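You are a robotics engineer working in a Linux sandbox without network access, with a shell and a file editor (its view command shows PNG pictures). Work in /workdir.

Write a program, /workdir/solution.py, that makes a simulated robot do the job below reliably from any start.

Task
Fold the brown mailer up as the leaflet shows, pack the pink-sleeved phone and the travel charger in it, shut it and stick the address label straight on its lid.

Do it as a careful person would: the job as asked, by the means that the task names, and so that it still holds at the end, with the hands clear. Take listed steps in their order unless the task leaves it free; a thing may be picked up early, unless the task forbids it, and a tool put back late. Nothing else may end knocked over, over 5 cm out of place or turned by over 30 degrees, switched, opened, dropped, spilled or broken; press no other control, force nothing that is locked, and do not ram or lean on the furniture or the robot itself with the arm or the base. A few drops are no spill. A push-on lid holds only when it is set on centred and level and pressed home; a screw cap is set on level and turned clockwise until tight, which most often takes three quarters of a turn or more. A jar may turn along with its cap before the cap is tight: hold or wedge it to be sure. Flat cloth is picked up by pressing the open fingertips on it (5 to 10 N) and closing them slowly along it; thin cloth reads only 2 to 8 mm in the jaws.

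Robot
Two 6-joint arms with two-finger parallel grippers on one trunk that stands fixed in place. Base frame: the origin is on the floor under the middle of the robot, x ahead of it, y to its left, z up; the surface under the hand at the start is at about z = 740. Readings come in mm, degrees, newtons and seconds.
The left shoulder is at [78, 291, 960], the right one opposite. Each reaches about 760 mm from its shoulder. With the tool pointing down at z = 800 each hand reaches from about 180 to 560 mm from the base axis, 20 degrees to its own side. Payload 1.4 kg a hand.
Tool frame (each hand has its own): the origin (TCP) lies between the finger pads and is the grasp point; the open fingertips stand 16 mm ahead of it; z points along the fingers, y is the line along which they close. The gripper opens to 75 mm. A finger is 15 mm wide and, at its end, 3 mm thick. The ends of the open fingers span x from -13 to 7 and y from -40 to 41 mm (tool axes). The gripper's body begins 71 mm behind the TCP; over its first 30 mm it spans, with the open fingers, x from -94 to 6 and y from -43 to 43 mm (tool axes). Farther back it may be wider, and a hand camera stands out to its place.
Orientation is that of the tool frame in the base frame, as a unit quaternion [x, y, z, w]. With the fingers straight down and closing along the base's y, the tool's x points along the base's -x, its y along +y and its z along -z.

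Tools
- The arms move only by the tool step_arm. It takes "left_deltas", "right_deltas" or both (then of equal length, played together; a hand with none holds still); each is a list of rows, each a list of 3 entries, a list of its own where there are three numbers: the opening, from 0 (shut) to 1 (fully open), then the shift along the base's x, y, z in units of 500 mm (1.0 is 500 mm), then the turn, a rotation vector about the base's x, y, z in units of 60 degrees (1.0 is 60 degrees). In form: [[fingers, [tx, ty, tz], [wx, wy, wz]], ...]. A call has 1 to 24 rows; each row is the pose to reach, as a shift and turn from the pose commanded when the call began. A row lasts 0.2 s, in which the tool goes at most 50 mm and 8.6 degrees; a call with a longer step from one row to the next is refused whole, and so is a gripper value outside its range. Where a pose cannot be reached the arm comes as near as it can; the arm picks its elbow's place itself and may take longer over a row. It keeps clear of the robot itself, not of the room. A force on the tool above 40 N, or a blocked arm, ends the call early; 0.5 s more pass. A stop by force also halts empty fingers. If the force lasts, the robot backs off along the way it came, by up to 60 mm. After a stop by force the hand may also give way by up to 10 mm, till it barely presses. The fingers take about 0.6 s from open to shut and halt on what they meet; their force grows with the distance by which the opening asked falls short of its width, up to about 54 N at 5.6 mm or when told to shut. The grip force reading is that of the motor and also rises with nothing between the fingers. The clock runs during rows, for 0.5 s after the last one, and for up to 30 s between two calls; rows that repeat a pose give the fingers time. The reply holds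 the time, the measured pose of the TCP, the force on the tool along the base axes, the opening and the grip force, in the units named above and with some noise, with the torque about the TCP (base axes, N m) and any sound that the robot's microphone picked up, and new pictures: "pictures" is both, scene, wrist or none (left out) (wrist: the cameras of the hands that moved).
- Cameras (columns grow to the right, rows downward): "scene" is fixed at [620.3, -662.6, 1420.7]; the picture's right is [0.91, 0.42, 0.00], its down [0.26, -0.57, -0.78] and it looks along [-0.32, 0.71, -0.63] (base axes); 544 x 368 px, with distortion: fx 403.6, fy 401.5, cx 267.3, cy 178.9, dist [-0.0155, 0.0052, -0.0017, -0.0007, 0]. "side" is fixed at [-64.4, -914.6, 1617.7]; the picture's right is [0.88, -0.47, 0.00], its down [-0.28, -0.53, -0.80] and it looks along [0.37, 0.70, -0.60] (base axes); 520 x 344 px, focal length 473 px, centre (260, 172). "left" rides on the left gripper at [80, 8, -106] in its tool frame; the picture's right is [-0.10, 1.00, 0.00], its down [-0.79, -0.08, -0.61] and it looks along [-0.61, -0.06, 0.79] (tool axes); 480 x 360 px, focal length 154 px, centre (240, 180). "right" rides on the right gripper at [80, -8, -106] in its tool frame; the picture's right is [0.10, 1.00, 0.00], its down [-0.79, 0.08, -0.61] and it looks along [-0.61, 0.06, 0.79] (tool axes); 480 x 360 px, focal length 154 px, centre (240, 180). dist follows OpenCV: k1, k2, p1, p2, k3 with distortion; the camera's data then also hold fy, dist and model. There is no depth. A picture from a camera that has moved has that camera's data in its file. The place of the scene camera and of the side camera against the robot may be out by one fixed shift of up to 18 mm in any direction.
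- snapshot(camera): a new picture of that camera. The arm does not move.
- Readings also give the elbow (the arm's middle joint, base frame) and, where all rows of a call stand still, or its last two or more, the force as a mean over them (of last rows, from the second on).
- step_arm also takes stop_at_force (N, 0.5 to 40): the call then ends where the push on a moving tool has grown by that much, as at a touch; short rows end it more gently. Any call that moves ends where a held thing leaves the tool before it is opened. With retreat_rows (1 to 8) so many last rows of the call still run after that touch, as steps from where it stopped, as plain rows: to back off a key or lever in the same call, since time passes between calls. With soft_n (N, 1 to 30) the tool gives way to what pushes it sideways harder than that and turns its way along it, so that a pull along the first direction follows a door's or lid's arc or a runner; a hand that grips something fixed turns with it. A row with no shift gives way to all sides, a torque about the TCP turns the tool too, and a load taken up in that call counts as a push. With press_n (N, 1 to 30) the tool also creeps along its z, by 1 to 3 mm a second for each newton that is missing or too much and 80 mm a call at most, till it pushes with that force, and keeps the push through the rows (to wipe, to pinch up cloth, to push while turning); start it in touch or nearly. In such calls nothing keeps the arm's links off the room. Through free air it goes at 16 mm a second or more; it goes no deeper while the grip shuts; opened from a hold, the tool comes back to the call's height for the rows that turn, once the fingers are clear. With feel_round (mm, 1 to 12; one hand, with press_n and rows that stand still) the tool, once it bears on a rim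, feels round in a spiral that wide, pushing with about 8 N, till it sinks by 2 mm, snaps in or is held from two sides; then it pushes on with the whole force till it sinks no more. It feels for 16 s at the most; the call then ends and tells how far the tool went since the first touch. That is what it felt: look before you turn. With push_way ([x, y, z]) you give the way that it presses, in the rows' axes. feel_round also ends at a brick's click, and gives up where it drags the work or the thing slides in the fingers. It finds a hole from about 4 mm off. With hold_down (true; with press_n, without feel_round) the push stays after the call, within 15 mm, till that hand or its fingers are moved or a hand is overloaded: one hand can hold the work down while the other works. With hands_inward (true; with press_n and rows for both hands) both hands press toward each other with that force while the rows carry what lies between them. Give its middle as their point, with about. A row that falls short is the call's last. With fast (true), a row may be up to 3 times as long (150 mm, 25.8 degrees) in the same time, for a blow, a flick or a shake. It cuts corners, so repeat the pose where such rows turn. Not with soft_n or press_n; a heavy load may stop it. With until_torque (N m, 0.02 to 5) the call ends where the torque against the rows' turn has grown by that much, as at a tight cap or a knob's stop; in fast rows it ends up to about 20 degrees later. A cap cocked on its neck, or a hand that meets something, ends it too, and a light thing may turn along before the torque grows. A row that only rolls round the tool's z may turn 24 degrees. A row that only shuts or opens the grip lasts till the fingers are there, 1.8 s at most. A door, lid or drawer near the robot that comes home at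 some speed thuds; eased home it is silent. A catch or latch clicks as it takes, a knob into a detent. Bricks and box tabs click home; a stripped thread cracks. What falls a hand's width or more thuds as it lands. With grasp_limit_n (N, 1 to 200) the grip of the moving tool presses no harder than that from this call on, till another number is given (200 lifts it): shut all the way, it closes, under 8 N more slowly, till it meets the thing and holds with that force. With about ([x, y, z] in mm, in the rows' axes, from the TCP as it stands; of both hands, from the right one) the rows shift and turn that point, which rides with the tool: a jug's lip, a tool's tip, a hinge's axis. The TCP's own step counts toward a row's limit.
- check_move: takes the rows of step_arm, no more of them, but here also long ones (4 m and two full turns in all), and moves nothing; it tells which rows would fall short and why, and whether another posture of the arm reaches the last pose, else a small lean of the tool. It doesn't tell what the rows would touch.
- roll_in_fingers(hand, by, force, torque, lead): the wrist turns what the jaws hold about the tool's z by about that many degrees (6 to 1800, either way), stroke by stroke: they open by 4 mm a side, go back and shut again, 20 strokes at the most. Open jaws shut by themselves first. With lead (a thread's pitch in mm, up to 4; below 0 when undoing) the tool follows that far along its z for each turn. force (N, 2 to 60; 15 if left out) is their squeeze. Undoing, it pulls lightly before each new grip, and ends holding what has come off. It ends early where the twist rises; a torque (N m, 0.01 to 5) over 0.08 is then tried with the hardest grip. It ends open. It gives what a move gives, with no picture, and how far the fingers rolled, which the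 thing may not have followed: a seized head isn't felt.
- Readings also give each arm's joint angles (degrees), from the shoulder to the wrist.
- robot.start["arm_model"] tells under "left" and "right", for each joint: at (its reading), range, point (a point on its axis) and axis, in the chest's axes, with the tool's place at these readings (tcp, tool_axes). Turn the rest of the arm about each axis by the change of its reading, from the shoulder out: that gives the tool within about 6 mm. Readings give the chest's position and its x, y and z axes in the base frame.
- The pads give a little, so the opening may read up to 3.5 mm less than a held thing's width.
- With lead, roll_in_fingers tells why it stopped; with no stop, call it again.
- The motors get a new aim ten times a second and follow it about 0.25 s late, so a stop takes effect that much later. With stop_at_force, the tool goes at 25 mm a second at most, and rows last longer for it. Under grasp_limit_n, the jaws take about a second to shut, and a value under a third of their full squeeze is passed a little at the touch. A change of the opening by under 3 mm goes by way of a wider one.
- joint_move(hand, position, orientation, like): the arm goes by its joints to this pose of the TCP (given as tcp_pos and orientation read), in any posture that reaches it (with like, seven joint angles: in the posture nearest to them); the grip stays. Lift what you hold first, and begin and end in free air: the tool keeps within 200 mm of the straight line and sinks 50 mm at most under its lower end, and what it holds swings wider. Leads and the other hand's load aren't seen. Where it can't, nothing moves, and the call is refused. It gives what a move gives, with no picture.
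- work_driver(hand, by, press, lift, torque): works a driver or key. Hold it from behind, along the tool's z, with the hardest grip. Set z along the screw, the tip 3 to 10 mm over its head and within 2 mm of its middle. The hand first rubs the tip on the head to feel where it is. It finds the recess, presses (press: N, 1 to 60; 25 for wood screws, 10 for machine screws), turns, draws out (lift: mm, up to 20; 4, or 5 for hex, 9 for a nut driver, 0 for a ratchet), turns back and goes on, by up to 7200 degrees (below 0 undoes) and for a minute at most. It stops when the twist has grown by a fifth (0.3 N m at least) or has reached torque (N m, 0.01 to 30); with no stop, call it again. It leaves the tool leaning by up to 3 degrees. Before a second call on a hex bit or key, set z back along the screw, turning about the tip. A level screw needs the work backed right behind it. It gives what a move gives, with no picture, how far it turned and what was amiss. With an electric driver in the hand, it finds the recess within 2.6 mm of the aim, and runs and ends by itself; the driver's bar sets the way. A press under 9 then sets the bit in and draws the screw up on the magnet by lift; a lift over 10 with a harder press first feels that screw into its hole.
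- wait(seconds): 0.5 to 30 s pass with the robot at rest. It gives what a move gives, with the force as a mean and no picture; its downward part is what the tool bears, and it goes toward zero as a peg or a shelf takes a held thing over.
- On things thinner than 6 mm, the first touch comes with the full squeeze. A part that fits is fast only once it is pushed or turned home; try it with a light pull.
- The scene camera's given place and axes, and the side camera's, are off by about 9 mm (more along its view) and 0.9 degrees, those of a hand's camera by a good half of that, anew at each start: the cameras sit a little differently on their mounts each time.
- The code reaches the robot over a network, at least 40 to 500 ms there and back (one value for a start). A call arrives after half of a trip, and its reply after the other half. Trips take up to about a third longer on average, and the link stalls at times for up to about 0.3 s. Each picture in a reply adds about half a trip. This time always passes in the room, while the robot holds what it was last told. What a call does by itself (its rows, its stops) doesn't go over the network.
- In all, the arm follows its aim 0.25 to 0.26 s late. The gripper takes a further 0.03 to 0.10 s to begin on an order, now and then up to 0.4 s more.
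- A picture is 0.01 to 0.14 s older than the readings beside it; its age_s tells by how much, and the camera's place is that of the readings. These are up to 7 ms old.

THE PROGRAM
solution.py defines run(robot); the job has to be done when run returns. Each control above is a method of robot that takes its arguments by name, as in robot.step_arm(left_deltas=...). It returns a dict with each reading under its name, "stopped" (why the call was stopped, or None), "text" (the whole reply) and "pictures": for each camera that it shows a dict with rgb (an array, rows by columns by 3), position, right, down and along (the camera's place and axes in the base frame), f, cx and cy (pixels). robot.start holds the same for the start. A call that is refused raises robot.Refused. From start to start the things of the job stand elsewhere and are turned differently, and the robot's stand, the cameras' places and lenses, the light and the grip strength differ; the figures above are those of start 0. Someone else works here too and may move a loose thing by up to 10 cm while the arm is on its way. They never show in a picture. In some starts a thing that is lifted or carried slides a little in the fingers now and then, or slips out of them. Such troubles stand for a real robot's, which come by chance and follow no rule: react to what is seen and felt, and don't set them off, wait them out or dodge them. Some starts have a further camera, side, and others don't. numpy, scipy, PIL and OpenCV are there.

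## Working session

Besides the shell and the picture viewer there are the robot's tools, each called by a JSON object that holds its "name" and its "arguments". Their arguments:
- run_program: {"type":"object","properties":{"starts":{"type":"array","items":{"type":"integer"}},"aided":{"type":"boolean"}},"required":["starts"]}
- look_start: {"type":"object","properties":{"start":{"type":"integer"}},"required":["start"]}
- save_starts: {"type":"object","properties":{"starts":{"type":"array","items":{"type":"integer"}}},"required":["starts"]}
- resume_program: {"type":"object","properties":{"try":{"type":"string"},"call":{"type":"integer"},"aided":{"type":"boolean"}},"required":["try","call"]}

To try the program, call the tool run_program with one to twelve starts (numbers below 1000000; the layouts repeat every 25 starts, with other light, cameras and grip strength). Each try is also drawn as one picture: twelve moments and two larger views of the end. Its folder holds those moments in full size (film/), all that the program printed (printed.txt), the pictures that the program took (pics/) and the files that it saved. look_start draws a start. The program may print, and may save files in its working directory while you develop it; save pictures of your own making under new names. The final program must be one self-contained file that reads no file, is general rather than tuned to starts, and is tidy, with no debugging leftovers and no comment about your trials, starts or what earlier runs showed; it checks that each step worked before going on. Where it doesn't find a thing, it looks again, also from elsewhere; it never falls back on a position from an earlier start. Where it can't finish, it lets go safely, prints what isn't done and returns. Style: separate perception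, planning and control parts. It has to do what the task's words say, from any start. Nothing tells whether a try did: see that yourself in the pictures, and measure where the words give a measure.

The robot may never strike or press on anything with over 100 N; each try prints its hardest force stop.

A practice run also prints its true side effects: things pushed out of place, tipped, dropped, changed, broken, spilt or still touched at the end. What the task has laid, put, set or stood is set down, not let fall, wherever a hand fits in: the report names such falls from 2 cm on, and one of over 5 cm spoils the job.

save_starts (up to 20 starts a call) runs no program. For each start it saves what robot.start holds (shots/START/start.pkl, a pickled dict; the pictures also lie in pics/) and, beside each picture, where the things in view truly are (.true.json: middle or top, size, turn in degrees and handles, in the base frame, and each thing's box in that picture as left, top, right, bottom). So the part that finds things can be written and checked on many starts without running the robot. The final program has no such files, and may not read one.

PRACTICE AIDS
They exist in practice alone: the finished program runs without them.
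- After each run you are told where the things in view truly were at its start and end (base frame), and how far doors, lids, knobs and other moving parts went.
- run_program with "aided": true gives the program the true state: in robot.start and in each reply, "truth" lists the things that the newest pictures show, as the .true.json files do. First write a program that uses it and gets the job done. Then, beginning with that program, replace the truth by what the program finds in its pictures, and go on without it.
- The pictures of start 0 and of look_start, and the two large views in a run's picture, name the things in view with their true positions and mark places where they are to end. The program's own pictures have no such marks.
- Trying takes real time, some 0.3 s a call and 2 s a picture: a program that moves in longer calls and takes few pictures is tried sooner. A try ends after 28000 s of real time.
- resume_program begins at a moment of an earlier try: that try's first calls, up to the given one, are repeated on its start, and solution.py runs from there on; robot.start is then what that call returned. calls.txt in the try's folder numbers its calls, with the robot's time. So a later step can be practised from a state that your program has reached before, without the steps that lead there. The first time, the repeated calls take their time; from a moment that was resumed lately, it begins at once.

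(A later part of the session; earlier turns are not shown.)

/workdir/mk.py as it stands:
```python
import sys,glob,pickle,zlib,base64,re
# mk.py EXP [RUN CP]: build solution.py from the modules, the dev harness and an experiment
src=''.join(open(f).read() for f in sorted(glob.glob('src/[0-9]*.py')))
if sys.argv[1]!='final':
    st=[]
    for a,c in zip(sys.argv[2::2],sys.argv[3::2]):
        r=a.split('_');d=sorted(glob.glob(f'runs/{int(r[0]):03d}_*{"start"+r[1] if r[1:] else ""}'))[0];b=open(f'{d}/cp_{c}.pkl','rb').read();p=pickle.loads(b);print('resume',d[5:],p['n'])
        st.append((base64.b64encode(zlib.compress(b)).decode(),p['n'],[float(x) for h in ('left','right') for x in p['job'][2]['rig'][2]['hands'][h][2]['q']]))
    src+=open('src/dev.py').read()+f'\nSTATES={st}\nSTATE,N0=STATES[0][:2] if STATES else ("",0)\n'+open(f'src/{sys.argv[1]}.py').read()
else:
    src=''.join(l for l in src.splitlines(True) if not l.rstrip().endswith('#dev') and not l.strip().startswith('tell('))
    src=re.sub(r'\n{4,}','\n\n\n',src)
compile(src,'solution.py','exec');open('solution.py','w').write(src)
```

View /workdir/v/sheet.png

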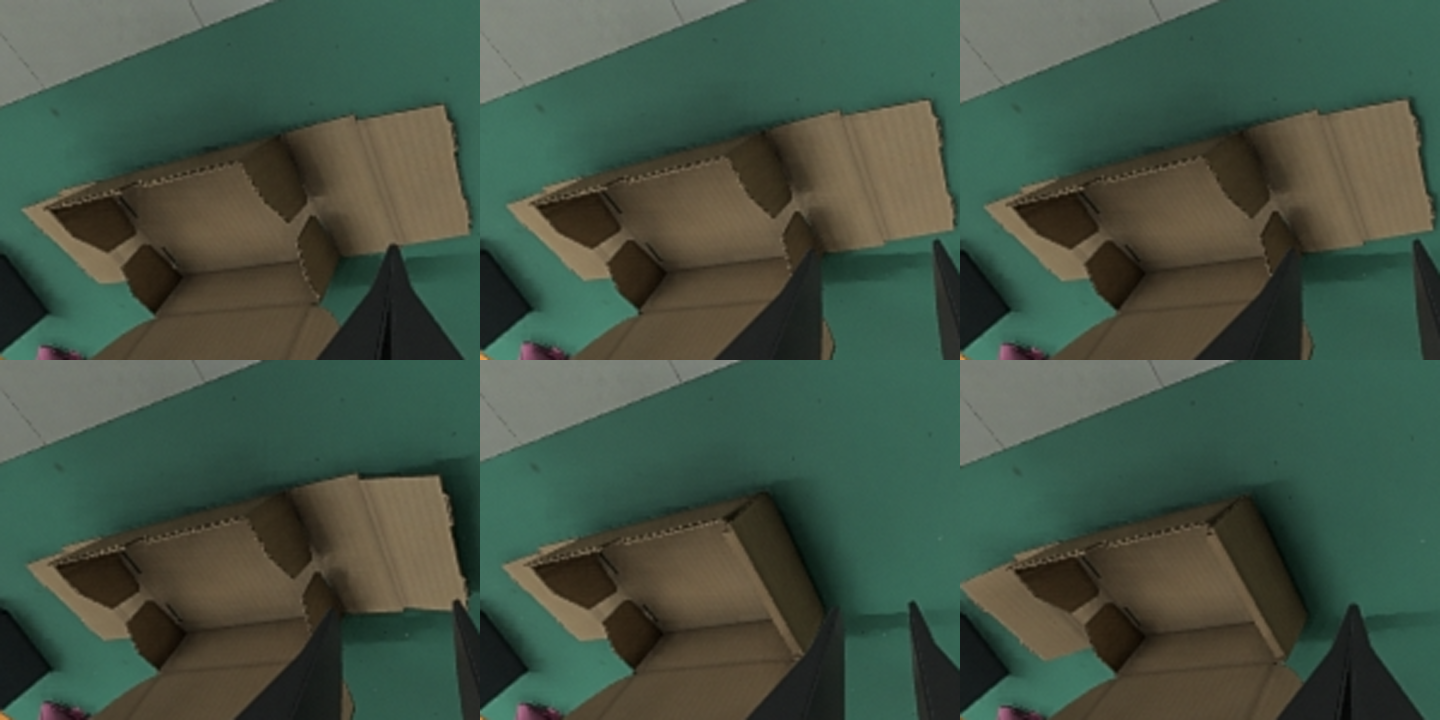

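```bash
cd /workdir && python3 mk.py final && diff sol_098.py solution.py; cp solution.py sol_099.py; rm -rf src_bak16; cp -r src src_bak16
```

```text
1235a1236,1238
> HELD_LABEL = np.array([(x, 0, z) for x in (-20, 0, 20) for z in (30, 54)], float), np.full(6, 16.0)     # likewise
> 
> 
1331c1334
<     def travel(self, side, stop, *then, load=None):
---
>     def travel(self, side, stop, *then, load=None, carrying=False):
1337c1340
<         self.rig.move({SIDE_HAND[side]: way + list(then)}, carrying=load is not None)
---
>         self.rig.move({SIDE_HAND[side]: way + list(then)}, carrying=carrying)
1352c1355
<     def park(self, *sides, y=None):
---
>     def park(self, *sides, y=None, load=None):
1359c1362
<                 self.travel(side, Stop(pose))
---
>                 self.travel(side, Stop(pose), load=load)
1426,1427c1429,1430
<     def confirm_mailer(self, name):
<         """Make sure with one hand's camera that the mailer still lies where it was seen."""
---
>     def mailer_in_place(self, name):
>         """Whether one hand's camera shows the mailer still lying where it was seen."""
1429,1430c1432
<         if fit.inliers < 40 or np.abs(fit.model.place - self.mailer.place).max() > 9:
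<             raise Trouble("the mailer is no longer where it was")
---
>         return fit.inliers >= 40 and np.abs(fit.model.place - self.mailer.place).max() <= 9
1966c1968
<         self.travel(-1, above, load=cover(thing.kind, grasp))
---
>         self.travel(-1, above, load=cover(thing.kind, grasp), carrying=True)
2012c2014,2019
<         self.travel(1, stop(-10, 74, 0, 20), stop(40 - free * sind(lean), free * cosd(lean) + 6, 0, SLOW))
---
>         self.travel(1, stop(-10, 80, 0, 20), load=HELD_LABEL)
>         if not self.mailer_in_place("left"):
>             self.park(1, load=HELD_LABEL)
>             self.inspect()
>             self.travel(1, stop(-10, 80, 0, 20), load=HELD_LABEL)
>         self.rig.move({"right": stop(40 - free * sind(lean), free * cosd(lean) + 6, 0, SLOW)})
2154,2155c2161,2162
<                     if goal.foot:
<                         self.confirm_mailer("right")
---
>                     if goal.foot and not self.mailer_in_place("right"):
>                         raise Trouble("the mailer is no longer where it was")
2314,2315c2321,2323
<         label = Thing(LABEL, (*apply(self.mailer.pose, (LABEL_U, 0, 0))[:2], self.mailer.place[2]), LID_TOP - 2)
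<         fit = Fit(views, label, (12, 12, 8), reaches=(12, 7, 4, 3))
---
>         guesses = [Thing(LABEL, (*apply(self.mailer.pose, (LABEL_U + off, 0, 0))[:2], self.mailer.place[2]), LID_TOP - 2)
>                    for off in (0, 35, -35)]
>         fit = max((Fit(views, guess, (12, 12, 8), reaches=(12, 7, 4, 3)) for guess in guesses), key=lambda fit: fit.inliers)
```

{"name": "run_program", "arguments": {"starts": [14007,23007,24001,25005,26010,27013,28006,29011,30008,31002,32015,33017]}}

```text
start 14007: the program ran to its end; ended at 1490 s after 758 calls; force stops 0; side effects: none; picture: runs/099_start14007/film.png
truly, at the start (base frame, mm): brown mailer middle [478.0, 49.0, 741.0], turned 179.0 degrees; pink-sleeved phone middle [341.0, 196.0, 748.0], turned 43.0 degrees; brown mailer inside top [478.0, 45.0, 743.0], turned 179.0 degrees; travel charger middle [361.0, 309.0, 749.0], turned -6.0 degrees; address label middle [249.0, -292.0, 815.0], turned -61.0 degrees; brown mailer right back ear middle [357.0, -34.0, 741.0], turned to 0.0 degrees (shut 90.0, open 0.0); brown mailer right inner wall middle [286.0, 52.0, 741.0], turned to 0.0 degrees (shut 90.0, open 0.0); brown mailer right front ear middle [359.0, 135.0, 741.0], turned to -0.0 degrees (shut 90.0, open 0.0); brown mailer right wall top middle [318.0, 51.0, 741.0], turned to 0.0 degrees (shut 90.0, open 0.0); brown mailer right outer wall middle [350.0, 51.0, 741.0], turned to -0.0 degrees (shut 90.0, open 0.0); brown mailer right lid wing middle [367.0, -120.0, 741.0], turned to 0.0 degrees (shut 90.0, open 0.0); brown mailer front wall middle [479.0, 134.0, 741.0], turned to 0.0 degrees (shut 90.0, open 0.0); label feeder middle [286.0, -271.0, 777.0], turned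 -61.0 degrees; brown mailer back wall middle [477.0, -37.0, 741.0], turned to -0.0 degrees (shut 90.0, open 0.0); brown mailer lid middle [476.0, -120.0, 741.0], turned to -0.0 degrees (shut 90.0, open 0.0); brown mailer tuck flap middle [475.0, -201.0, 741.0], turned to -0.0 degrees (shut 90.0, open 0.0)
truly, at the end (base frame, mm): brown mailer middle [411.0, 22.0, 741.0], turned -65.0 degrees; brown mailer inside top [414.0, 24.0, 743.0], turned -65.0 degrees; travel charger middle [406.0, 29.0, 769.0], turned -66.0 degrees; address label middle [420.0, 4.0, 799.0], turned -66.0 degrees; brown mailer left wall top middle [371.0, 108.0, 800.0], turned to 84.6 degrees (shut 90.0, open 0.0); label feeder middle [286.0, -271.0, 777.0], turned -61.0 degrees; brown mailer right wall top middle [451.0, -64.0, 800.0], turned to 84.2 degrees (shut 90.0, open 0.0); brown mailer left back ear middle [399.0, 121.0, 769.0], turned to 89.5 degrees (shut 90.0, open 0.0); brown mailer left outer wall middle [369.0, 111.0, 771.0], turned to 89.5 degrees (shut 90.0, open 0.0); brown mailer left lid wing middle [374.0, 101.0, 776.0], turned to 90.3 degrees (shut 90.0, open 0.0); brown mailer left inner wall middle [372.0, 105.0, 772.0], turned to 94.7 degrees (shut 90.0, open 0.0); brown mailer left front ear middle [342.0, 95.0, 770.0], turned to 89.5 degrees (shut 90.0, open 0.0); brown mailer right outer wall middle [452.0, -67.0, 771.0], turned to 89.5 degrees (shut 90.0, open 0.0); brown mailer right lid wing middle [447.0, -56.0, 776.0], turned to 91.0 degrees (shut 90.0, open 0.0); brown mailer right inner wall middle [449.0, -61.0, 772.0], turned to 95.0 degrees (shut 90.0, open 0.0); brown mailer right back ear middle [479.0, -51.0, 769.0], turned to 89.5 degrees (shut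 90.0, open 0.0)
truly, parts that move: brown mailer right back ear turns from 90 (shut) to 0 (open) degrees: 0 at the start, -39.8 to 172 on the way, 89.5 at the end; brown mailer right inner wall turns from 90 (shut) to 0 (open) degrees: 0 at the start, -1.7 to 111.1 on the way, 95 at the end; brown mailer right front ear turns from 90 (shut) to 0 (open) degrees: -0 at the start, -54.4 to 171.8 on the way, 89.5 at the end; brown mailer right wall top turns from 90 (shut) to 0 (open) degrees: 0 at the start, -0.6 to 92.7 on the way, 84.2 at the end; brown mailer right outer wall turns from 90 (shut) to 0 (open) degrees: -0 at the start, -4.6 to 90.4 on the way, 89.5 at the end; brown mailer right lid wing turns from 90 (shut) to 0 (open) degrees: 0 at the start, -2.6 to 172 on the way, 91 at the end; brown mailer front wall turns from 90 (shut) to 0 (open) degrees: 0 at the start, 0 to 154.4 on the way, 89 at the end; brown mailer back wall turns from 90 (shut) to 0 (open) degrees: -0 at the start, -0 to 151.9 on the way, 91.3 at the end
trying again: the finger did not stay on the flap's edge
trying again: the finger did not stay on the flap's edge
trying again: the finger did not stay on the flap's edge
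trying again: the finger did not stay on the flap's edge
trying again: the finger did not stay on the flap's edge
could not fold the side walls: the card did not stay folded in 5 tries
The mailer is folded, packed, shut and labelled.

start 23007: the program ran to its end; ended at 1287 s after 623 calls; force stops 0; side effects: none; picture: runs/099_start23007/film.png
truly, at the start (base frame, mm): brown mailer middle [478.0, 49.0, 741.0], turned 179.0 degrees; pink-sleeved phone middle [341.0, 196.0, 748.0], turned 43.0 degrees; brown mailer inside top [478.0, 45.0, 743.0], turned 179.0 degrees; travel charger middle [361.0, 309.0, 749.0], turned -6.0 degrees; address label middle [248.0, -292.0, 815.0], turned -61.0 degrees; brown mailer right front ear middle [359.0, 135.0, 741.0], turned to -0.0 degrees (shut 90.0, open 0.0); brown mailer front wall middle [479.0, 134.0, 741.0], turned to 0.0 degrees (shut 90.0, open 0.0); brown mailer right back ear middle [357.0, -34.0, 741.0], turned to 0.0 degrees (shut 90.0, open 0.0); brown mailer right lid wing middle [367.0, -120.0, 741.0], turned to 0.0 degrees (shut 90.0, open 0.0); brown mailer right inner wall middle [286.0, 51.0, 741.0], turned to 0.0 degrees (shut 90.0, open 0.0); brown mailer right wall top middle [318.0, 51.0, 741.0], turned to 0.0 degrees (shut 90.0, open 0.0); brown mailer right outer wall middle [350.0, 51.0, 741.0], turned to -0.0 degrees (shut 90.0, open 0.0); label feeder middle [286.0, -271.0, 777.0], turned -61.0 degrees; yellow screen cloth middle [534.0, 471.0, 760.0]; brown mailer back wall middle [477.0, -37.0, 741.0], turned to -0.0 degrees (shut 90.0, open 0.0); brown mailer lid middle [475.0, -121.0, 741.0], turned to -0.0 degrees (shut 90.0, open 0.0)
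truly, at the end (base frame, mm): brown mailer middle [411.0, 18.0, 741.0], turned -67.0 degrees; pink-sleeved phone middle [405.0, 22.0, 751.0], turned 112.0 degrees; brown mailer inside top [415.0, 19.0, 743.0], turned -67.0 degrees; travel charger middle [407.0, 19.0, 769.0], turned -67.0 degrees; address label middle [421.0, -3.0, 799.0], turned -68.0 degrees; brown mailer left wall top middle [374.0, 105.0, 800.0], turned to 85.2 degrees (shut 90.0, open 0.0); label feeder middle [286.0, -271.0, 777.0], turned -61.0 degrees; brown mailer right wall top middle [448.0, -70.0, 800.0], turned to 84.6 degrees (shut 90.0, open 0.0); brown mailer left back ear middle [403.0, 117.0, 769.0], turned to 89.5 degrees (shut 90.0, open 0.0); brown mailer left outer wall middle [373.0, 108.0, 771.0], turned to 89.5 degrees (shut 90.0, open 0.0); brown mailer right front ear middle [419.0, -83.0, 770.0], turned to 89.5 degrees (shut 90.0, open 0.0); brown mailer left lid wing middle [378.0, 97.0, 776.0], turned to 91.2 degrees (shut 90.0, open 0.0); brown mailer left inner wall middle [376.0, 102.0, 772.0], turned to 94.0 degrees (shut 90.0, open 0.0); brown mailer left front ear middle [345.0, 93.0, 770.0], turned to 89.5 degrees (shut 90.0, open 0.0); brown mailer right outer wall middle [450.0, -73.0, 771.0], turned to 89.5 degrees (shut 90.0, open 0.0); brown mailer right lid wing middle [445.0, -62.0, 776.0], turned to 91.5 degrees (shut 90.0, open 0.0)
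truly, parts that move: brown mailer right front ear turns from 90 (shut) to 0 (open) degrees: -0 at the start, -71.6 to 172 on the way, 89.5 at the end; brown mailer front wall turns from 90 (shut) to 0 (open) degrees: 0 at the start, 0 to 159.2 on the way, 89.1 at the end; brown mailer right back ear turns from 90 (shut) to 0 (open) degrees: 0 at the start, -39.2 to 171.7 on the way, 89.5 at the end; brown mailer right lid wing turns from 90 (shut) to 0 (open) degrees: 0 at the start, -3.4 to 172 on the way, 91.5 at the end; brown mailer right inner wall turns from 90 (shut) to 0 (open) degrees: 0 at the start, 0 to 110.6 on the way, 94.7 at the end; brown mailer right wall top turns from 90 (shut) to 0 (open) degrees: 0 at the start, 0 to 98.4 on the way, 84.6 at the end; brown mailer right outer wall turns from 90 (shut) to 0 (open) degrees: -0 at the start, -4.4 to 90.4 on the way, 89.5 at the end; brown mailer back wall turns from 90 (shut) to 0 (open) degrees: -0 at the start, -0 to 151.8 on the way, 91.3 at the end
trying again: the finger did not stay on the flap's edge
The mailer is folded, packed, shut and labelled.

start 24001: the program ran to its end; ended at 1119 s after 520 calls; force stops 0; side effects: none; picture: runs/099_start24001/film.png
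truly, at the start (base frame, mm): brown mailer middle [433.0, -201.0, 741.0], turned -59.0 degrees; pink-sleeved phone middle [493.0, 304.0, 748.0], turned 91.0 degrees; brown mailer inside top [436.0, -199.0, 743.0], turned -59.0 degrees; travel charger middle [511.0, 95.0, 749.0], turned 175.0 degrees; address label middle [301.0, -481.0, 815.0], turned -80.0 degrees; brown mailer front wall middle [360.0, -246.0, 741.0], turned to 0.0 degrees (shut 90.0, open 0.0); brown mailer right front ear middle [423.0, -347.0, 741.0], turned to -0.0 degrees (shut 90.0, open 0.0); label feeder middle [343.0, -474.0, 777.0], turned -80.0 degrees; brown mailer right outer wall middle [499.0, -310.0, 741.0], turned to -0.0 degrees (shut 90.0, open 0.0); brown mailer right wall top middle [516.0, -338.0, 741.0], turned to 0.0 degrees (shut 90.0, open 0.0); brown mailer right inner wall middle [532.0, -365.0, 741.0], turned to 0.0 degrees (shut 90.0, open 0.0); brown mailer left front ear middle [299.0, -143.0, 741.0], turned to -0.0 degrees (shut 90.0, open 0.0); brown mailer back wall middle [506.0, -157.0, 741.0], turned to -0.0 degrees (shut 90.0, open 0.0); brown mailer right back ear middle [567.0, -260.0, 741.0], turned to 0.0 degrees (shut 90.0, open 0.0); brown mailer left outer wall middle [366.0, -92.0, 741.0], turned to -0.0 degrees (shut 90.0, open 0.0); brown mailer left wall top middle [350.0, -65.0, 741.0], turned to 0.0 degrees (shut 90.0, open 0.0)
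truly, at the end (base frame, mm): brown mailer middle [403.0, 23.0, 741.0], turned -63.0 degrees; pink-sleeved phone middle [400.0, 23.0, 751.0], turned 116.0 degrees; brown mailer inside top [407.0, 25.0, 743.0], turned -63.0 degrees; travel charger middle [402.0, 21.0, 769.0], turned 117.0 degrees; address label middle [417.0, 5.0, 799.0], turned -63.0 degrees; brown mailer left wall top middle [360.0, 108.0, 800.0], turned to 84.2 degrees (shut 90.0, open 0.0); brown mailer left back ear middle [388.0, 122.0, 769.0], turned to 89.5 degrees (shut 90.0, open 0.0); brown mailer left outer wall middle [359.0, 111.0, 771.0], turned to 89.5 degrees (shut 90.0, open 0.0); brown mailer left lid wing middle [364.0, 100.0, 776.0], turned to 90.5 degrees (shut 90.0, open 0.0); brown mailer left inner wall middle [362.0, 104.0, 772.0], turned to 95.0 degrees (shut 90.0, open 0.0); brown mailer right front ear middle [418.0, -76.0, 770.0], turned to 89.5 degrees (shut 90.0, open 0.0); brown mailer right wall top middle [446.0, -62.0, 800.0], turned to 84.3 degrees (shut 90.0, open 0.0); brown mailer left front ear middle [332.0, 93.0, 770.0], turned to 89.5 degrees (shut 90.0, open 0.0); brown mailer right outer wall middle [448.0, -65.0, 771.0], turned to 89.5 degrees (shut 90.0, open 0.0); brown mailer right lid wing middle [442.0, -54.0, 776.0], turned to 91.4 degrees (shut 90.0, open 0.0); brown mailer right inner wall middle [444.0, -59.0, 772.0], turned to 95.0 degrees (shut 90.0, open 0.0)
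truly, parts that move: brown mailer front wall turns from 90 (shut) to 0 (open) degrees: 0 at the start, 0 to 154 on the way, 89 at the end; brown mailer right front ear turns from 90 (shut) to 0 (open) degrees: -0 at the start, -53.9 to 172 on the way, 89.5 at the end; brown mailer right outer wall turns from 90 (shut) to 0 (open) degrees: -0 at the start, -3 to 90.5 on the way, 89.5 at the end; brown mailer right wall top turns from 90 (shut) to 0 (open) degrees: 0 at the start, 0 to 96.3 on the way, 84.3 at the end; brown mailer right inner wall turns from 90 (shut) to 0 (open) degrees: 0 at the start, 0 to 111.7 on the way, 95 at the end; brown mailer left front ear turns from 90 (shut) to 0 (open) degrees: -0 at the start, -53.8 to 172 on the way, 89.5 at the end; brown mailer back wall turns from 90 (shut) to 0 (open) degrees: -0 at the start, -0 to 151 on the way, 91.3 at the end; brown mailer right back ear turns from 90 (shut) to 0 (open) degrees: 0 at the start, -36.2 to 172 on the way, 89.5 at the end
The mailer is folded, packed, shut and labelled.

start 25005: the program ran to its end; ended at 1536 s after 823 calls; force stops 0; side effects: none; picture: runs/099_start25005/film.png
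truly, at the start (base frame, mm): brown mailer middle [424.0, 85.0, 741.0], turned -90.0 degrees; pink-sleeved phone middle [377.0, 398.0, 748.0], turned -102.0 degrees; brown mailer inside top [428.0, 85.0, 743.0], turned -90.0 degrees; travel charger middle [531.0, 326.0, 749.0], turned -129.0 degrees; address label middle [438.0, -289.0, 815.0], turned -64.0 degrees; brown mailer right front ear middle [340.0, -34.0, 741.0], turned to -0.0 degrees (shut 90.0, open 0.0); brown mailer left front ear middle [341.0, 205.0, 741.0], turned to -0.0 degrees (shut 90.0, open 0.0); brown mailer right wall top middle [424.0, -75.0, 741.0], turned to 0.0 degrees (shut 90.0, open 0.0); brown mailer right outer wall middle [424.0, -42.0, 741.0], turned to -0.0 degrees (shut 90.0, open 0.0); brown mailer right inner wall middle [424.0, -106.0, 741.0], turned to 0.0 degrees (shut 90.0, open 0.0); brown mailer left wall top middle [425.0, 245.0, 741.0], turned to 0.0 degrees (shut 90.0, open 0.0); brown mailer left outer wall middle [425.0, 213.0, 741.0], turned to -0.0 degrees (shut 90.0, open 0.0); brown mailer left inner wall middle [425.0, 277.0, 741.0], turned to 0.0 degrees (shut 90.0, open 0.0); brown mailer front wall middle [339.0, 85.0, 741.0], turned to -0.0 degrees (shut 90.0, open 0.0); brown mailer left back ear middle [509.0, 205.0, 741.0], turned to 0.0 degrees (shut 90.0, open 0.0); brown mailer right back ear middle [508.0, -35.0, 741.0], turned to 0.0 degrees (shut 90.0, open 0.0)
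truly, at the end (base frame, mm): brown mailer middle [423.0, 21.0, 741.0], turned -65.0 degrees; pink-sleeved phone middle [419.0, 21.0, 751.0], turned 114.0 degrees; travel charger middle [414.0, 22.0, 769.0], turned 113.0 degrees; address label middle [467.0, -272.0, 816.0], turned -56.0 degrees; brown mailer left wall top middle [384.0, 108.0, 800.0], turned to 85.0 degrees (shut 90.0, open 0.0); label feeder middle [480.0, -268.0, 777.0], turned -64.0 degrees; brown mailer left back ear middle [412.0, 121.0, 769.0], turned to 89.5 degrees (shut 90.0, open 0.0); brown mailer left outer wall middle [382.0, 111.0, 771.0], turned to 89.5 degrees (shut 90.0, open 0.0); brown mailer right wall top middle [463.0, -65.0, 800.0], turned to 85.0 degrees (shut 90.0, open 0.0); brown mailer left inner wall middle [385.0, 104.0, 772.0], turned to 94.3 degrees (shut 90.0, open 0.0); brown mailer left front ear middle [355.0, 95.0, 769.0], turned to 89.5 degrees (shut 90.0, open 0.0); brown mailer right outer wall middle [464.0, -68.0, 771.0], turned to 89.5 degrees (shut 90.0, open 0.0); brown mailer right lid wing middle [460.0, -57.0, 776.0], turned to 90.5 degrees (shut 90.0, open 0.0); brown mailer right inner wall middle [461.0, -62.0, 772.0], turned to 94.3 degrees (shut 90.0, open 0.0); brown mailer right back ear middle [491.0, -52.0, 769.0], turned to 89.5 degrees (shut 90.0, open 0.0); brown mailer front wall middle [371.0, -2.0, 770.0], turned to 89.4 degrees (shut 90.0, open 0.0)
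truly, parts that move: brown mailer right front ear turns from 90 (shut) to 0 (open) degrees: -0 at the start, -73.3 to 172 on the way, 89.5 at the end; brown mailer left front ear turns from 90 (shut) to 0 (open) degrees: -0 at the start, -73.3 to 172 on the way, 89.5 at the end; brown mailer right wall top turns from 90 (shut) to 0 (open) degrees: 0 at the start, 0 to 98.5 on the way, 85 at the end; brown mailer right outer wall turns from 90 (shut) to 0 (open) degrees: -0 at the start, -5.7 to 90.5 on the way, 89.5 at the end; brown mailer right inner wall turns from 90 (shut) to 0 (open) degrees: 0 at the start, 0 to 110.6 on the way, 94.3 at the end; brown mailer left wall top turns from 90 (shut) to 0 (open) degrees: 0 at the start, 0 to 98.7 on the way, 85 at the end; brown mailer left outer wall turns from 90 (shut) to 0 (open) degrees: -0 at the start, -0.2 to 90.4 on the way, 89.5 at the end; brown mailer left inner wall turns from 90 (shut) to 0 (open) degrees: 0 at the start, 0 to 110.3 on the way, 94.3 at the end
trying again: the label does not come off the feeder
trying again: the label does not come off the feeder
could not lay the label on the lid: the label is not on the lid
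trying again: the label does not come off the feeder
trying again: the label does not come off the feeder
could not lay the label on the lid: the label is not on the lid
Not done: lay the label on the lid; press the label down.

start 26010: the program ran to its end; ended at 1203 s after 604 calls; force stops 0; side effects: none; picture: runs/099_start26010/film.png
truly, at the start (base frame, mm): brown mailer middle [480.0, -20.0, 741.0], turned -150.0 degrees; pink-sleeved phone middle [393.0, 413.0, 748.0], turned -150.0 degrees; brown mailer inside top [482.0, -23.0, 743.0], turned -150.0 degrees; travel charger middle [509.0, 222.0, 749.0], turned -32.0 degrees; address label middle [356.0, -456.0, 815.0], turned -62.0 degrees; brown mailer right wall top middle [343.0, -101.0, 741.0], turned to 0.0 degrees (shut 90.0, open 0.0); brown mailer right inner wall middle [315.0, -117.0, 741.0], turned to 0.0 degrees (shut 90.0, open 0.0); brown mailer right outer wall middle [370.0, -84.0, 741.0], turned to -0.0 degrees (shut 90.0, open 0.0); brown mailer right front ear middle [334.0, -8.0, 741.0], turned to -0.0 degrees (shut 90.0, open 0.0); brown mailer right back ear middle [420.0, -153.0, 741.0], turned to 0.0 degrees (shut 90.0, open 0.0); brown mailer front wall middle [437.0, 54.0, 741.0], turned to 0.0 degrees (shut 90.0, open 0.0); brown mailer back wall middle [524.0, -94.0, 741.0], turned to -0.0 degrees (shut 90.0, open 0.0); brown mailer right lid wing middle [473.0, -222.0, 741.0], turned to 0.0 degrees (shut 90.0, open 0.0); brown mailer lid middle [566.0, -166.0, 741.0], turned to -0.0 degrees (shut 90.0, open 0.0); brown mailer left front ear middle [541.0, 113.0, 741.0], turned to -0.0 degrees (shut 90.0, open 0.0); brown mailer left outer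 wall middle [590.0, 45.0, 741.0], turned to -0.0 degrees (shut 90.0, open 0.0)
truly, at the end (base frame, mm): brown mailer middle [409.0, 24.0, 741.0], turned -64.0 degrees; brown mailer inside top [413.0, 25.0, 743.0], turned -64.0 degrees; address label middle [420.0, 6.0, 799.0], turned -64.0 degrees; brown mailer left wall top middle [367.0, 109.0, 800.0], turned to 84.0 degrees (shut 90.0, open 0.0); brown mailer left back ear middle [395.0, 123.0, 769.0], turned to 89.5 degrees (shut 90.0, open 0.0); brown mailer left outer wall middle [366.0, 112.0, 771.0], turned to 89.5 degrees (shut 90.0, open 0.0); brown mailer left inner wall middle [369.0, 106.0, 772.0], turned to 95.3 degrees (shut 90.0, open 0.0); brown mailer left lid wing middle [371.0, 102.0, 776.0], turned to 90.6 degrees (shut 90.0, open 0.0); brown mailer right front ear middle [423.0, -76.0, 770.0], turned to 89.5 degrees (shut 90.0, open 0.0); brown mailer right wall top middle [451.0, -62.0, 800.0], turned to 83.6 degrees (shut 90.0, open 0.0); brown mailer left front ear middle [338.0, 95.0, 770.0], turned to 89.5 degrees (shut 90.0, open 0.0); brown mailer right outer wall middle [453.0, -65.0, 771.0], turned to 89.6 degrees (shut 90.0, open 0.0); brown mailer right lid wing middle [448.0, -54.0, 776.0], turned to 90.9 degrees (shut 90.0, open 0.0); brown mailer right inner wall middle [450.0, -58.0, 772.0], turned to 95.7 degrees (shut 90.0, open 0.0); brown mailer right back ear middle [479.0, -48.0, 769.0], turned to 89.5 degrees (shut 90.0, open 0.0); brown mailer front wall middle [358.0, -2.0, 770.0], turned to 89.0 degrees (shut 90.0, open 0.0)
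truly, parts that move: brown mailer right wall top turns from 90 (shut) to 0 (open) degrees: 0 at the start, 0 to 92.5 on the way, 83.6 at the end; brown mailer right inner wall turns from 90 (shut) to 0 (open) degrees: 0 at the start, 0 to 111.1 on the way, 95.7 at the end; brown mailer right outer wall turns from 90 (shut) to 0 (open) degrees: -0 at the start, -4.4 to 90.4 on the way, 89.6 at the end; brown mailer right front ear turns from 90 (shut) to 0 (open) degrees: -0 at the start, -48.2 to 172 on the way, 89.5 at the end; brown mailer right back ear turns from 90 (shut) to 0 (open) degrees: 0 at the start, -34.3 to 172 on the way, 89.5 at the end; brown mailer front wall turns from 90 (shut) to 0 (open) degrees: 0 at the start, 0 to 152.2 on the way, 89 at the end; brown mailer back wall turns from 90 (shut) to 0 (open) degrees: -0 at the start, -0 to 150.4 on the way, 91.3 at the end; brown mailer right lid wing turns from 90 (shut) to 0 (open) degrees: 0 at the start, -3.1 to 172 on the way, 90.9 at the end
trying again: stopped in row 14 (left hand): the held thing left the tool; the commanded pose is now the measured one
The mailer is folded, packed, shut and labelled.

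start 27013: the program ran to its end; ended at 1134 s after 511 calls; force stops 0; side effects: none; picture: runs/099_start27013/film.png
truly, at the start (base frame, mm): brown mailer middle [458.0, -6.0, 741.0], turned -34.0 degrees; pink-sleeved phone middle [290.0, 374.0, 748.0], turned -107.0 degrees; brown mailer inside top [460.0, -2.0, 743.0], turned -34.0 degrees; travel charger middle [458.0, 419.0, 749.0], turned 136.0 degrees; address label middle [387.0, -311.0, 815.0], turned -65.0 degrees; brown mailer front wall middle [410.0, -76.0, 741.0], turned to 0.0 degrees (shut 90.0, open 0.0); brown mailer left front ear middle [311.0, -9.0, 741.0], turned to -0.0 degrees (shut 90.0, open 0.0); brown mailer left inner wall middle [299.0, 101.0, 741.0], turned to 0.0 degrees (shut 90.0, open 0.0); brown mailer left back ear middle [405.0, 131.0, 741.0], turned to 0.0 degrees (shut 90.0, open 0.0); brown mailer left lid wing middle [463.0, 196.0, 741.0], turned to 0.0 degrees (shut 90.0, open 0.0); brown mailer left wall top middle [325.0, 84.0, 741.0], turned to 0.0 degrees (shut 90.0, open 0.0); label feeder middle [425.0, -293.0, 777.0], turned -65.0 degrees; brown mailer left outer wall middle [352.0, 66.0, 741.0], turned to -0.0 degrees (shut 90.0, open 0.0); brown mailer right front ear middle [510.0, -142.0, 741.0], turned to -0.0 degrees (shut 90.0, open 0.0); brown mailer right outer wall middle [564.0, -77.0, 741.0], turned to -0.0 degrees (shut 90.0, open 0.0); brown mailer back wall middle [506.0, 66.0, 741.0], turned to -0.0 degrees (shut 90.0, open 0.0)
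truly, at the end (base frame, mm): brown mailer middle [413.0, 27.0, 741.0], turned -65.0 degrees; pink-sleeved phone middle [408.0, 28.0, 751.0], turned 114.0 degrees; brown mailer inside top [417.0, 28.0, 743.0], turned -65.0 degrees; travel charger middle [408.0, 31.0, 769.0], turned 114.0 degrees; address label middle [423.0, 8.0, 799.0], turned -65.0 degrees; brown mailer left wall top middle [373.0, 113.0, 800.0], turned to 83.2 degrees (shut 90.0, open 0.0); label feeder middle [425.0, -293.0, 777.0], turned -65.0 degrees; brown mailer left back ear middle [401.0, 126.0, 769.0], turned to 89.5 degrees (shut 90.0, open 0.0); brown mailer left outer wall middle [371.0, 116.0, 771.0], turned to 89.6 degrees (shut 90.0, open 0.0); brown mailer right front ear middle [424.0, -73.0, 770.0], turned to 89.5 degrees (shut 90.0, open 0.0); brown mailer right wall top middle [453.0, -60.0, 800.0], turned to 84.0 degrees (shut 90.0, open 0.0); brown mailer left inner wall middle [374.0, 109.0, 772.0], turned to 96.0 degrees (shut 90.0, open 0.0); brown mailer left lid wing middle [377.0, 105.0, 776.0], turned to 91.0 degrees (shut 90.0, open 0.0); brown mailer left front ear middle [344.0, 99.0, 770.0], turned to 89.5 degrees (shut 90.0, open 0.0); brown mailer right outer wall middle [455.0, -63.0, 771.0], turned to 89.5 degrees (shut 90.0, open 0.0); brown mailer right lid wing middle [450.0, -52.0, 776.0], turned to 90.7 degrees (shut 90.0, open 0.0)
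truly, parts that move: brown mailer front wall turns from 90 (shut) to 0 (open) degrees: 0 at the start, 0 to 151.5 on the way, 89 at the end; brown mailer left front ear turns from 90 (shut) to 0 (open) degrees: -0 at the start, -43.5 to 172 on the way, 89.5 at the end; brown mailer left inner wall turns from 90 (shut) to 0 (open) degrees: 0 at the start, 0 to 111.3 on the way, 96 at the end; brown mailer left back ear turns from 90 (shut) to 0 (open) degrees: 0 at the start, -35.7 to 172 on the way, 89.5 at the end; brown mailer left lid wing turns from 90 (shut) to 0 (open) degrees: 0 at the start, 0 to 172 on the way, 91 at the end; brown mailer left wall top turns from 90 (shut) to 0 (open) degrees: 0 at the start, 0 to 95.2 on the way, 83.2 at the end; brown mailer left outer wall turns from 90 (shut) to 0 (open) degrees: -0 at the start, -0.2 to 90.5 on the way, 89.6 at the end; brown mailer right front ear turns from 90 (shut) to 0 (open) degrees: -0 at the start, -43.9 to 172 on the way, 89.5 at the end
The mailer is folded, packed, shut and labelled.

start 28006: the program ran to its end; ended at 1206 s after 551 calls; force stops 0; side effects: none; picture: runs/099_start28006/film.png
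truly, at the start (base frame, mm): brown mailer middle [521.0, -64.0, 741.0], turned 38.0 degrees; pink-sleeved phone middle [535.0, 202.0, 748.0], turned 153.0 degrees; brown mailer inside top [518.0, -61.0, 743.0], turned 38.0 degrees; travel charger middle [451.0, 310.0, 749.0], turned 8.0 degrees; address label middle [435.0, -446.0, 815.0], turned -85.0 degrees; brown mailer left inner wall middle [369.0, -181.0, 741.0], turned to 0.0 degrees (shut 90.0, open 0.0); brown mailer left wall top middle [394.0, -162.0, 741.0], turned to 0.0 degrees (shut 90.0, open 0.0); brown mailer left outer wall middle [419.0, -142.0, 741.0], turned to -0.0 degrees (shut 90.0, open 0.0); brown mailer left lid wing middle [331.0, 5.0, 741.0], turned to 0.0 degrees (shut 90.0, open 0.0); brown mailer tuck flap middle [368.0, 134.0, 741.0], turned to -0.0 degrees (shut 90.0, open 0.0); brown mailer left back ear middle [374.0, -70.0, 741.0], turned to 0.0 degrees (shut 90.0, open 0.0); brown mailer left front ear middle [477.0, -204.0, 741.0], turned to -0.0 degrees (shut 90.0, open 0.0); brown mailer lid middle [417.0, 70.0, 741.0], turned to -0.0 degrees (shut 90.0, open 0.0); brown mailer back wall middle [468.0, 4.0, 741.0], turned to -0.0 degrees (shut 90.0, open 0.0); brown mailer front wall middle [573.0, -132.0, 741.0], turned to 0.0 degrees (shut 90.0, open 0.0); brown mailer right lid wing middle [502.0, 137.0, 741.0], turned to 0.0 degrees (shut 90.0, open 0.0)
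truly, at the end (base frame, mm): brown mailer middle [395.0, 26.0, 741.0], turned -63.0 degrees; pink-sleeved phone middle [395.0, 24.0, 751.0], turned 116.0 degrees; brown mailer inside top [399.0, 28.0, 743.0], turned -63.0 degrees; travel charger middle [394.0, 25.0, 769.0], turned -64.0 degrees; address label middle [406.0, 6.0, 799.0], turned -63.0 degrees; brown mailer left wall top middle [353.0, 111.0, 800.0], turned to 84.6 degrees (shut 90.0, open 0.0); brown mailer left back ear middle [380.0, 125.0, 769.0], turned to 89.5 degrees (shut 90.0, open 0.0); brown mailer left outer wall middle [351.0, 114.0, 771.0], turned to 89.5 degrees (shut 90.0, open 0.0); brown mailer right front ear middle [410.0, -73.0, 770.0], turned to 89.5 degrees (shut 90.0, open 0.0); brown mailer right wall top middle [438.0, -59.0, 800.0], turned to 84.3 degrees (shut 90.0, open 0.0); brown mailer left inner wall middle [354.0, 108.0, 772.0], turned to 94.6 degrees (shut 90.0, open 0.0); brown mailer left lid wing middle [357.0, 103.0, 776.0], turned to 91.3 degrees (shut 90.0, open 0.0); brown mailer left front ear middle [324.0, 97.0, 770.0], turned to 89.5 degrees (shut 90.0, open 0.0); brown mailer right outer wall middle [440.0, -62.0, 771.0], turned to 89.5 degrees (shut 90.0, open 0.0); brown mailer right lid wing middle [435.0, -51.0, 776.0], turned to 91.3 degrees (shut 90.0, open 0.0); brown mailer right inner wall middle [437.0, -56.0, 772.0], turned to 95.0 degrees (shut 90.0, open 0.0)
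truly, parts that move: brown mailer left inner wall turns from 90 (shut) to 0 (open) degrees: 0 at the start, 0 to 111.4 on the way, 94.6 at the end; brown mailer left wall top turns from 90 (shut) to 0 (open) degrees: 0 at the start, 0 to 97.7 on the way, 84.6 at the end; brown mailer left outer wall turns from 90 (shut) to 0 (open) degrees: -0 at the start, -0.2 to 90.5 on the way, 89.5 at the end; brown mailer left lid wing turns from 90 (shut) to 0 (open) degrees: 0 at the start, -5.7 to 172 on the way, 91.3 at the end; brown mailer tuck flap turns from 90 (shut) to 0 (open) degrees: -0 at the start, -0.9 to 117 on the way, 88.5 at the end; brown mailer left back ear turns from 90 (shut) to 0 (open) degrees: 0 at the start, -43.8 to 172 on the way, 89.5 at the end; brown mailer left front ear turns from 90 (shut) to 0 (open) degrees: -0 at the start, -57.7 to 172 on the way, 89.5 at the end; brown mailer lid turns from 90 (shut) to 0 (open) degrees: -0 at the start, -2.9 to 93 on the way, 91.1 at the end
The mailer is folded, packed, shut and labelled.

start 29011: the program ran to its end; ended at 1118 s after 561 calls; force stops 0; side effects: none; picture: runs/099_start29011/film.png
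truly, at the start (base frame, mm): brown mailer middle [477.0, 48.0, 741.0], turned -54.0 degrees; pink-sleeved phone middle [429.0, 484.0, 748.0], turned -128.0 degrees; brown mailer inside top [481.0, 50.0, 743.0], turned -54.0 degrees; travel charger middle [437.0, 301.0, 749.0], turned 4.0 degrees; address label middle [438.0, -191.0, 815.0], turned -117.0 degrees; brown mailer left inner wall middle [364.0, 202.0, 741.0], turned to 0.0 degrees (shut 90.0, open 0.0); brown mailer left wall top middle [383.0, 176.0, 741.0], turned to 0.0 degrees (shut 90.0, open 0.0); brown mailer left outer wall middle [402.0, 150.0, 741.0], turned to -0.0 degrees (shut 90.0, open 0.0); brown mailer left front ear middle [339.0, 94.0, 741.0], turned to -0.0 degrees (shut 90.0, open 0.0); brown mailer left back ear middle [474.0, 194.0, 741.0], turned to 0.0 degrees (shut 90.0, open 0.0); brown mailer front wall middle [409.0, -3.0, 741.0], turned to 0.0 degrees (shut 90.0, open 0.0); brown mailer left lid wing middle [550.0, 236.0, 741.0], turned to 0.0 degrees (shut 90.0, open 0.0); brown mailer right front ear middle [481.0, -99.0, 741.0], turned to -0.0 degrees (shut 90.0, open 0.0); label feeder middle [476.0, -210.0, 777.0], turned -117.0 degrees; brown mailer back wall middle [546.0, 99.0, 741.0], turned to -0.0 degrees (shut 90.0, open 0.0); brown mailer right outer wall middle [553.0, -55.0, 741.0], turned to -0.0 degrees (shut 90.0, open 0.0)
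truly, at the end (base frame, mm): brown mailer middle [399.0, 25.0, 741.0], turned -86.0 degrees; pink-sleeved phone middle [396.0, 28.0, 751.0], turned 93.0 degrees; brown mailer inside top [403.0, 25.0, 743.0], turned -86.0 degrees; travel charger middle [394.0, 35.0, 769.0], turned -86.0 degrees; address label middle [394.0, 7.0, 799.0], turned -86.0 degrees; brown mailer left wall top middle [393.0, 120.0, 800.0], turned to 84.6 degrees (shut 90.0, open 0.0); brown mailer right wall top middle [405.0, -70.0, 800.0], turned to 84.5 degrees (shut 90.0, open 0.0); label feeder middle [476.0, -210.0, 777.0], turned -117.0 degrees; brown mailer right front ear middle [373.0, -72.0, 770.0], turned to 89.5 degrees (shut 90.0, open 0.0); brown mailer left outer wall middle [392.0, 123.0, 771.0], turned to 89.5 degrees (shut 90.0, open 0.0); brown mailer right outer wall middle [406.0, -73.0, 771.0], turned to 89.5 degrees (shut 90.0, open 0.0); brown mailer left front ear middle [360.0, 118.0, 770.0], turned to 89.5 degrees (shut 90.0, open 0.0); brown mailer left lid wing middle [393.0, 112.0, 776.0], turned to 90.1 degrees (shut 90.0, open 0.0); brown mailer left inner wall middle [393.0, 116.0, 772.0], turned to 94.7 degrees (shut 90.0, open 0.0); brown mailer right inner wall middle [405.0, -66.0, 772.0], turned to 94.7 degrees (shut 90.0, open 0.0); brown mailer right lid wing middle [405.0, -62.0, 776.0], turned to 90.8 degrees (shut 90.0, open 0.0)
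truly, parts that move: brown mailer left inner wall turns from 90 (shut) to 0 (open) degrees: 0 at the start, 0 to 112.2 on the way, 94.7 at the end; brown mailer left wall top turns from 90 (shut) to 0 (open) degrees: 0 at the start, 0 to 98.7 on the way, 84.6 at the end; brown mailer left outer wall turns from 90 (shut) to 0 (open) degrees: -0 at the start, -0.2 to 90.4 on the way, 89.5 at the end; brown mailer left front ear turns from 90 (shut) to 0 (open) degrees: -0 at the start, -76.2 to 171.4 on the way, 89.5 at the end; brown mailer left back ear turns from 90 (shut) to 0 (open) degrees: 0 at the start, -37.7 to 172 on the way, 89.5 at the end; brown mailer front wall turns from 90 (shut) to 0 (open) degrees: 0 at the start, -0.2 to 160.6 on the way, 88.4 at the end; brown mailer left lid wing turns from 90 (shut) to 0 (open) degrees: 0 at the start, -1.5 to 172 on the way, 90.1 at the end; brown mailer right front ear turns from 90 (shut) to 0 (open) degrees: -0 at the start, -76.2 to 171.9 on the way, 89.5 at the end
The mailer is folded, packed, shut and labelled.

start 30008: the program ran to its end; ended at 1108 s after 561 calls; force stops 0; side effects: none; picture: runs/099_start30008/film.png
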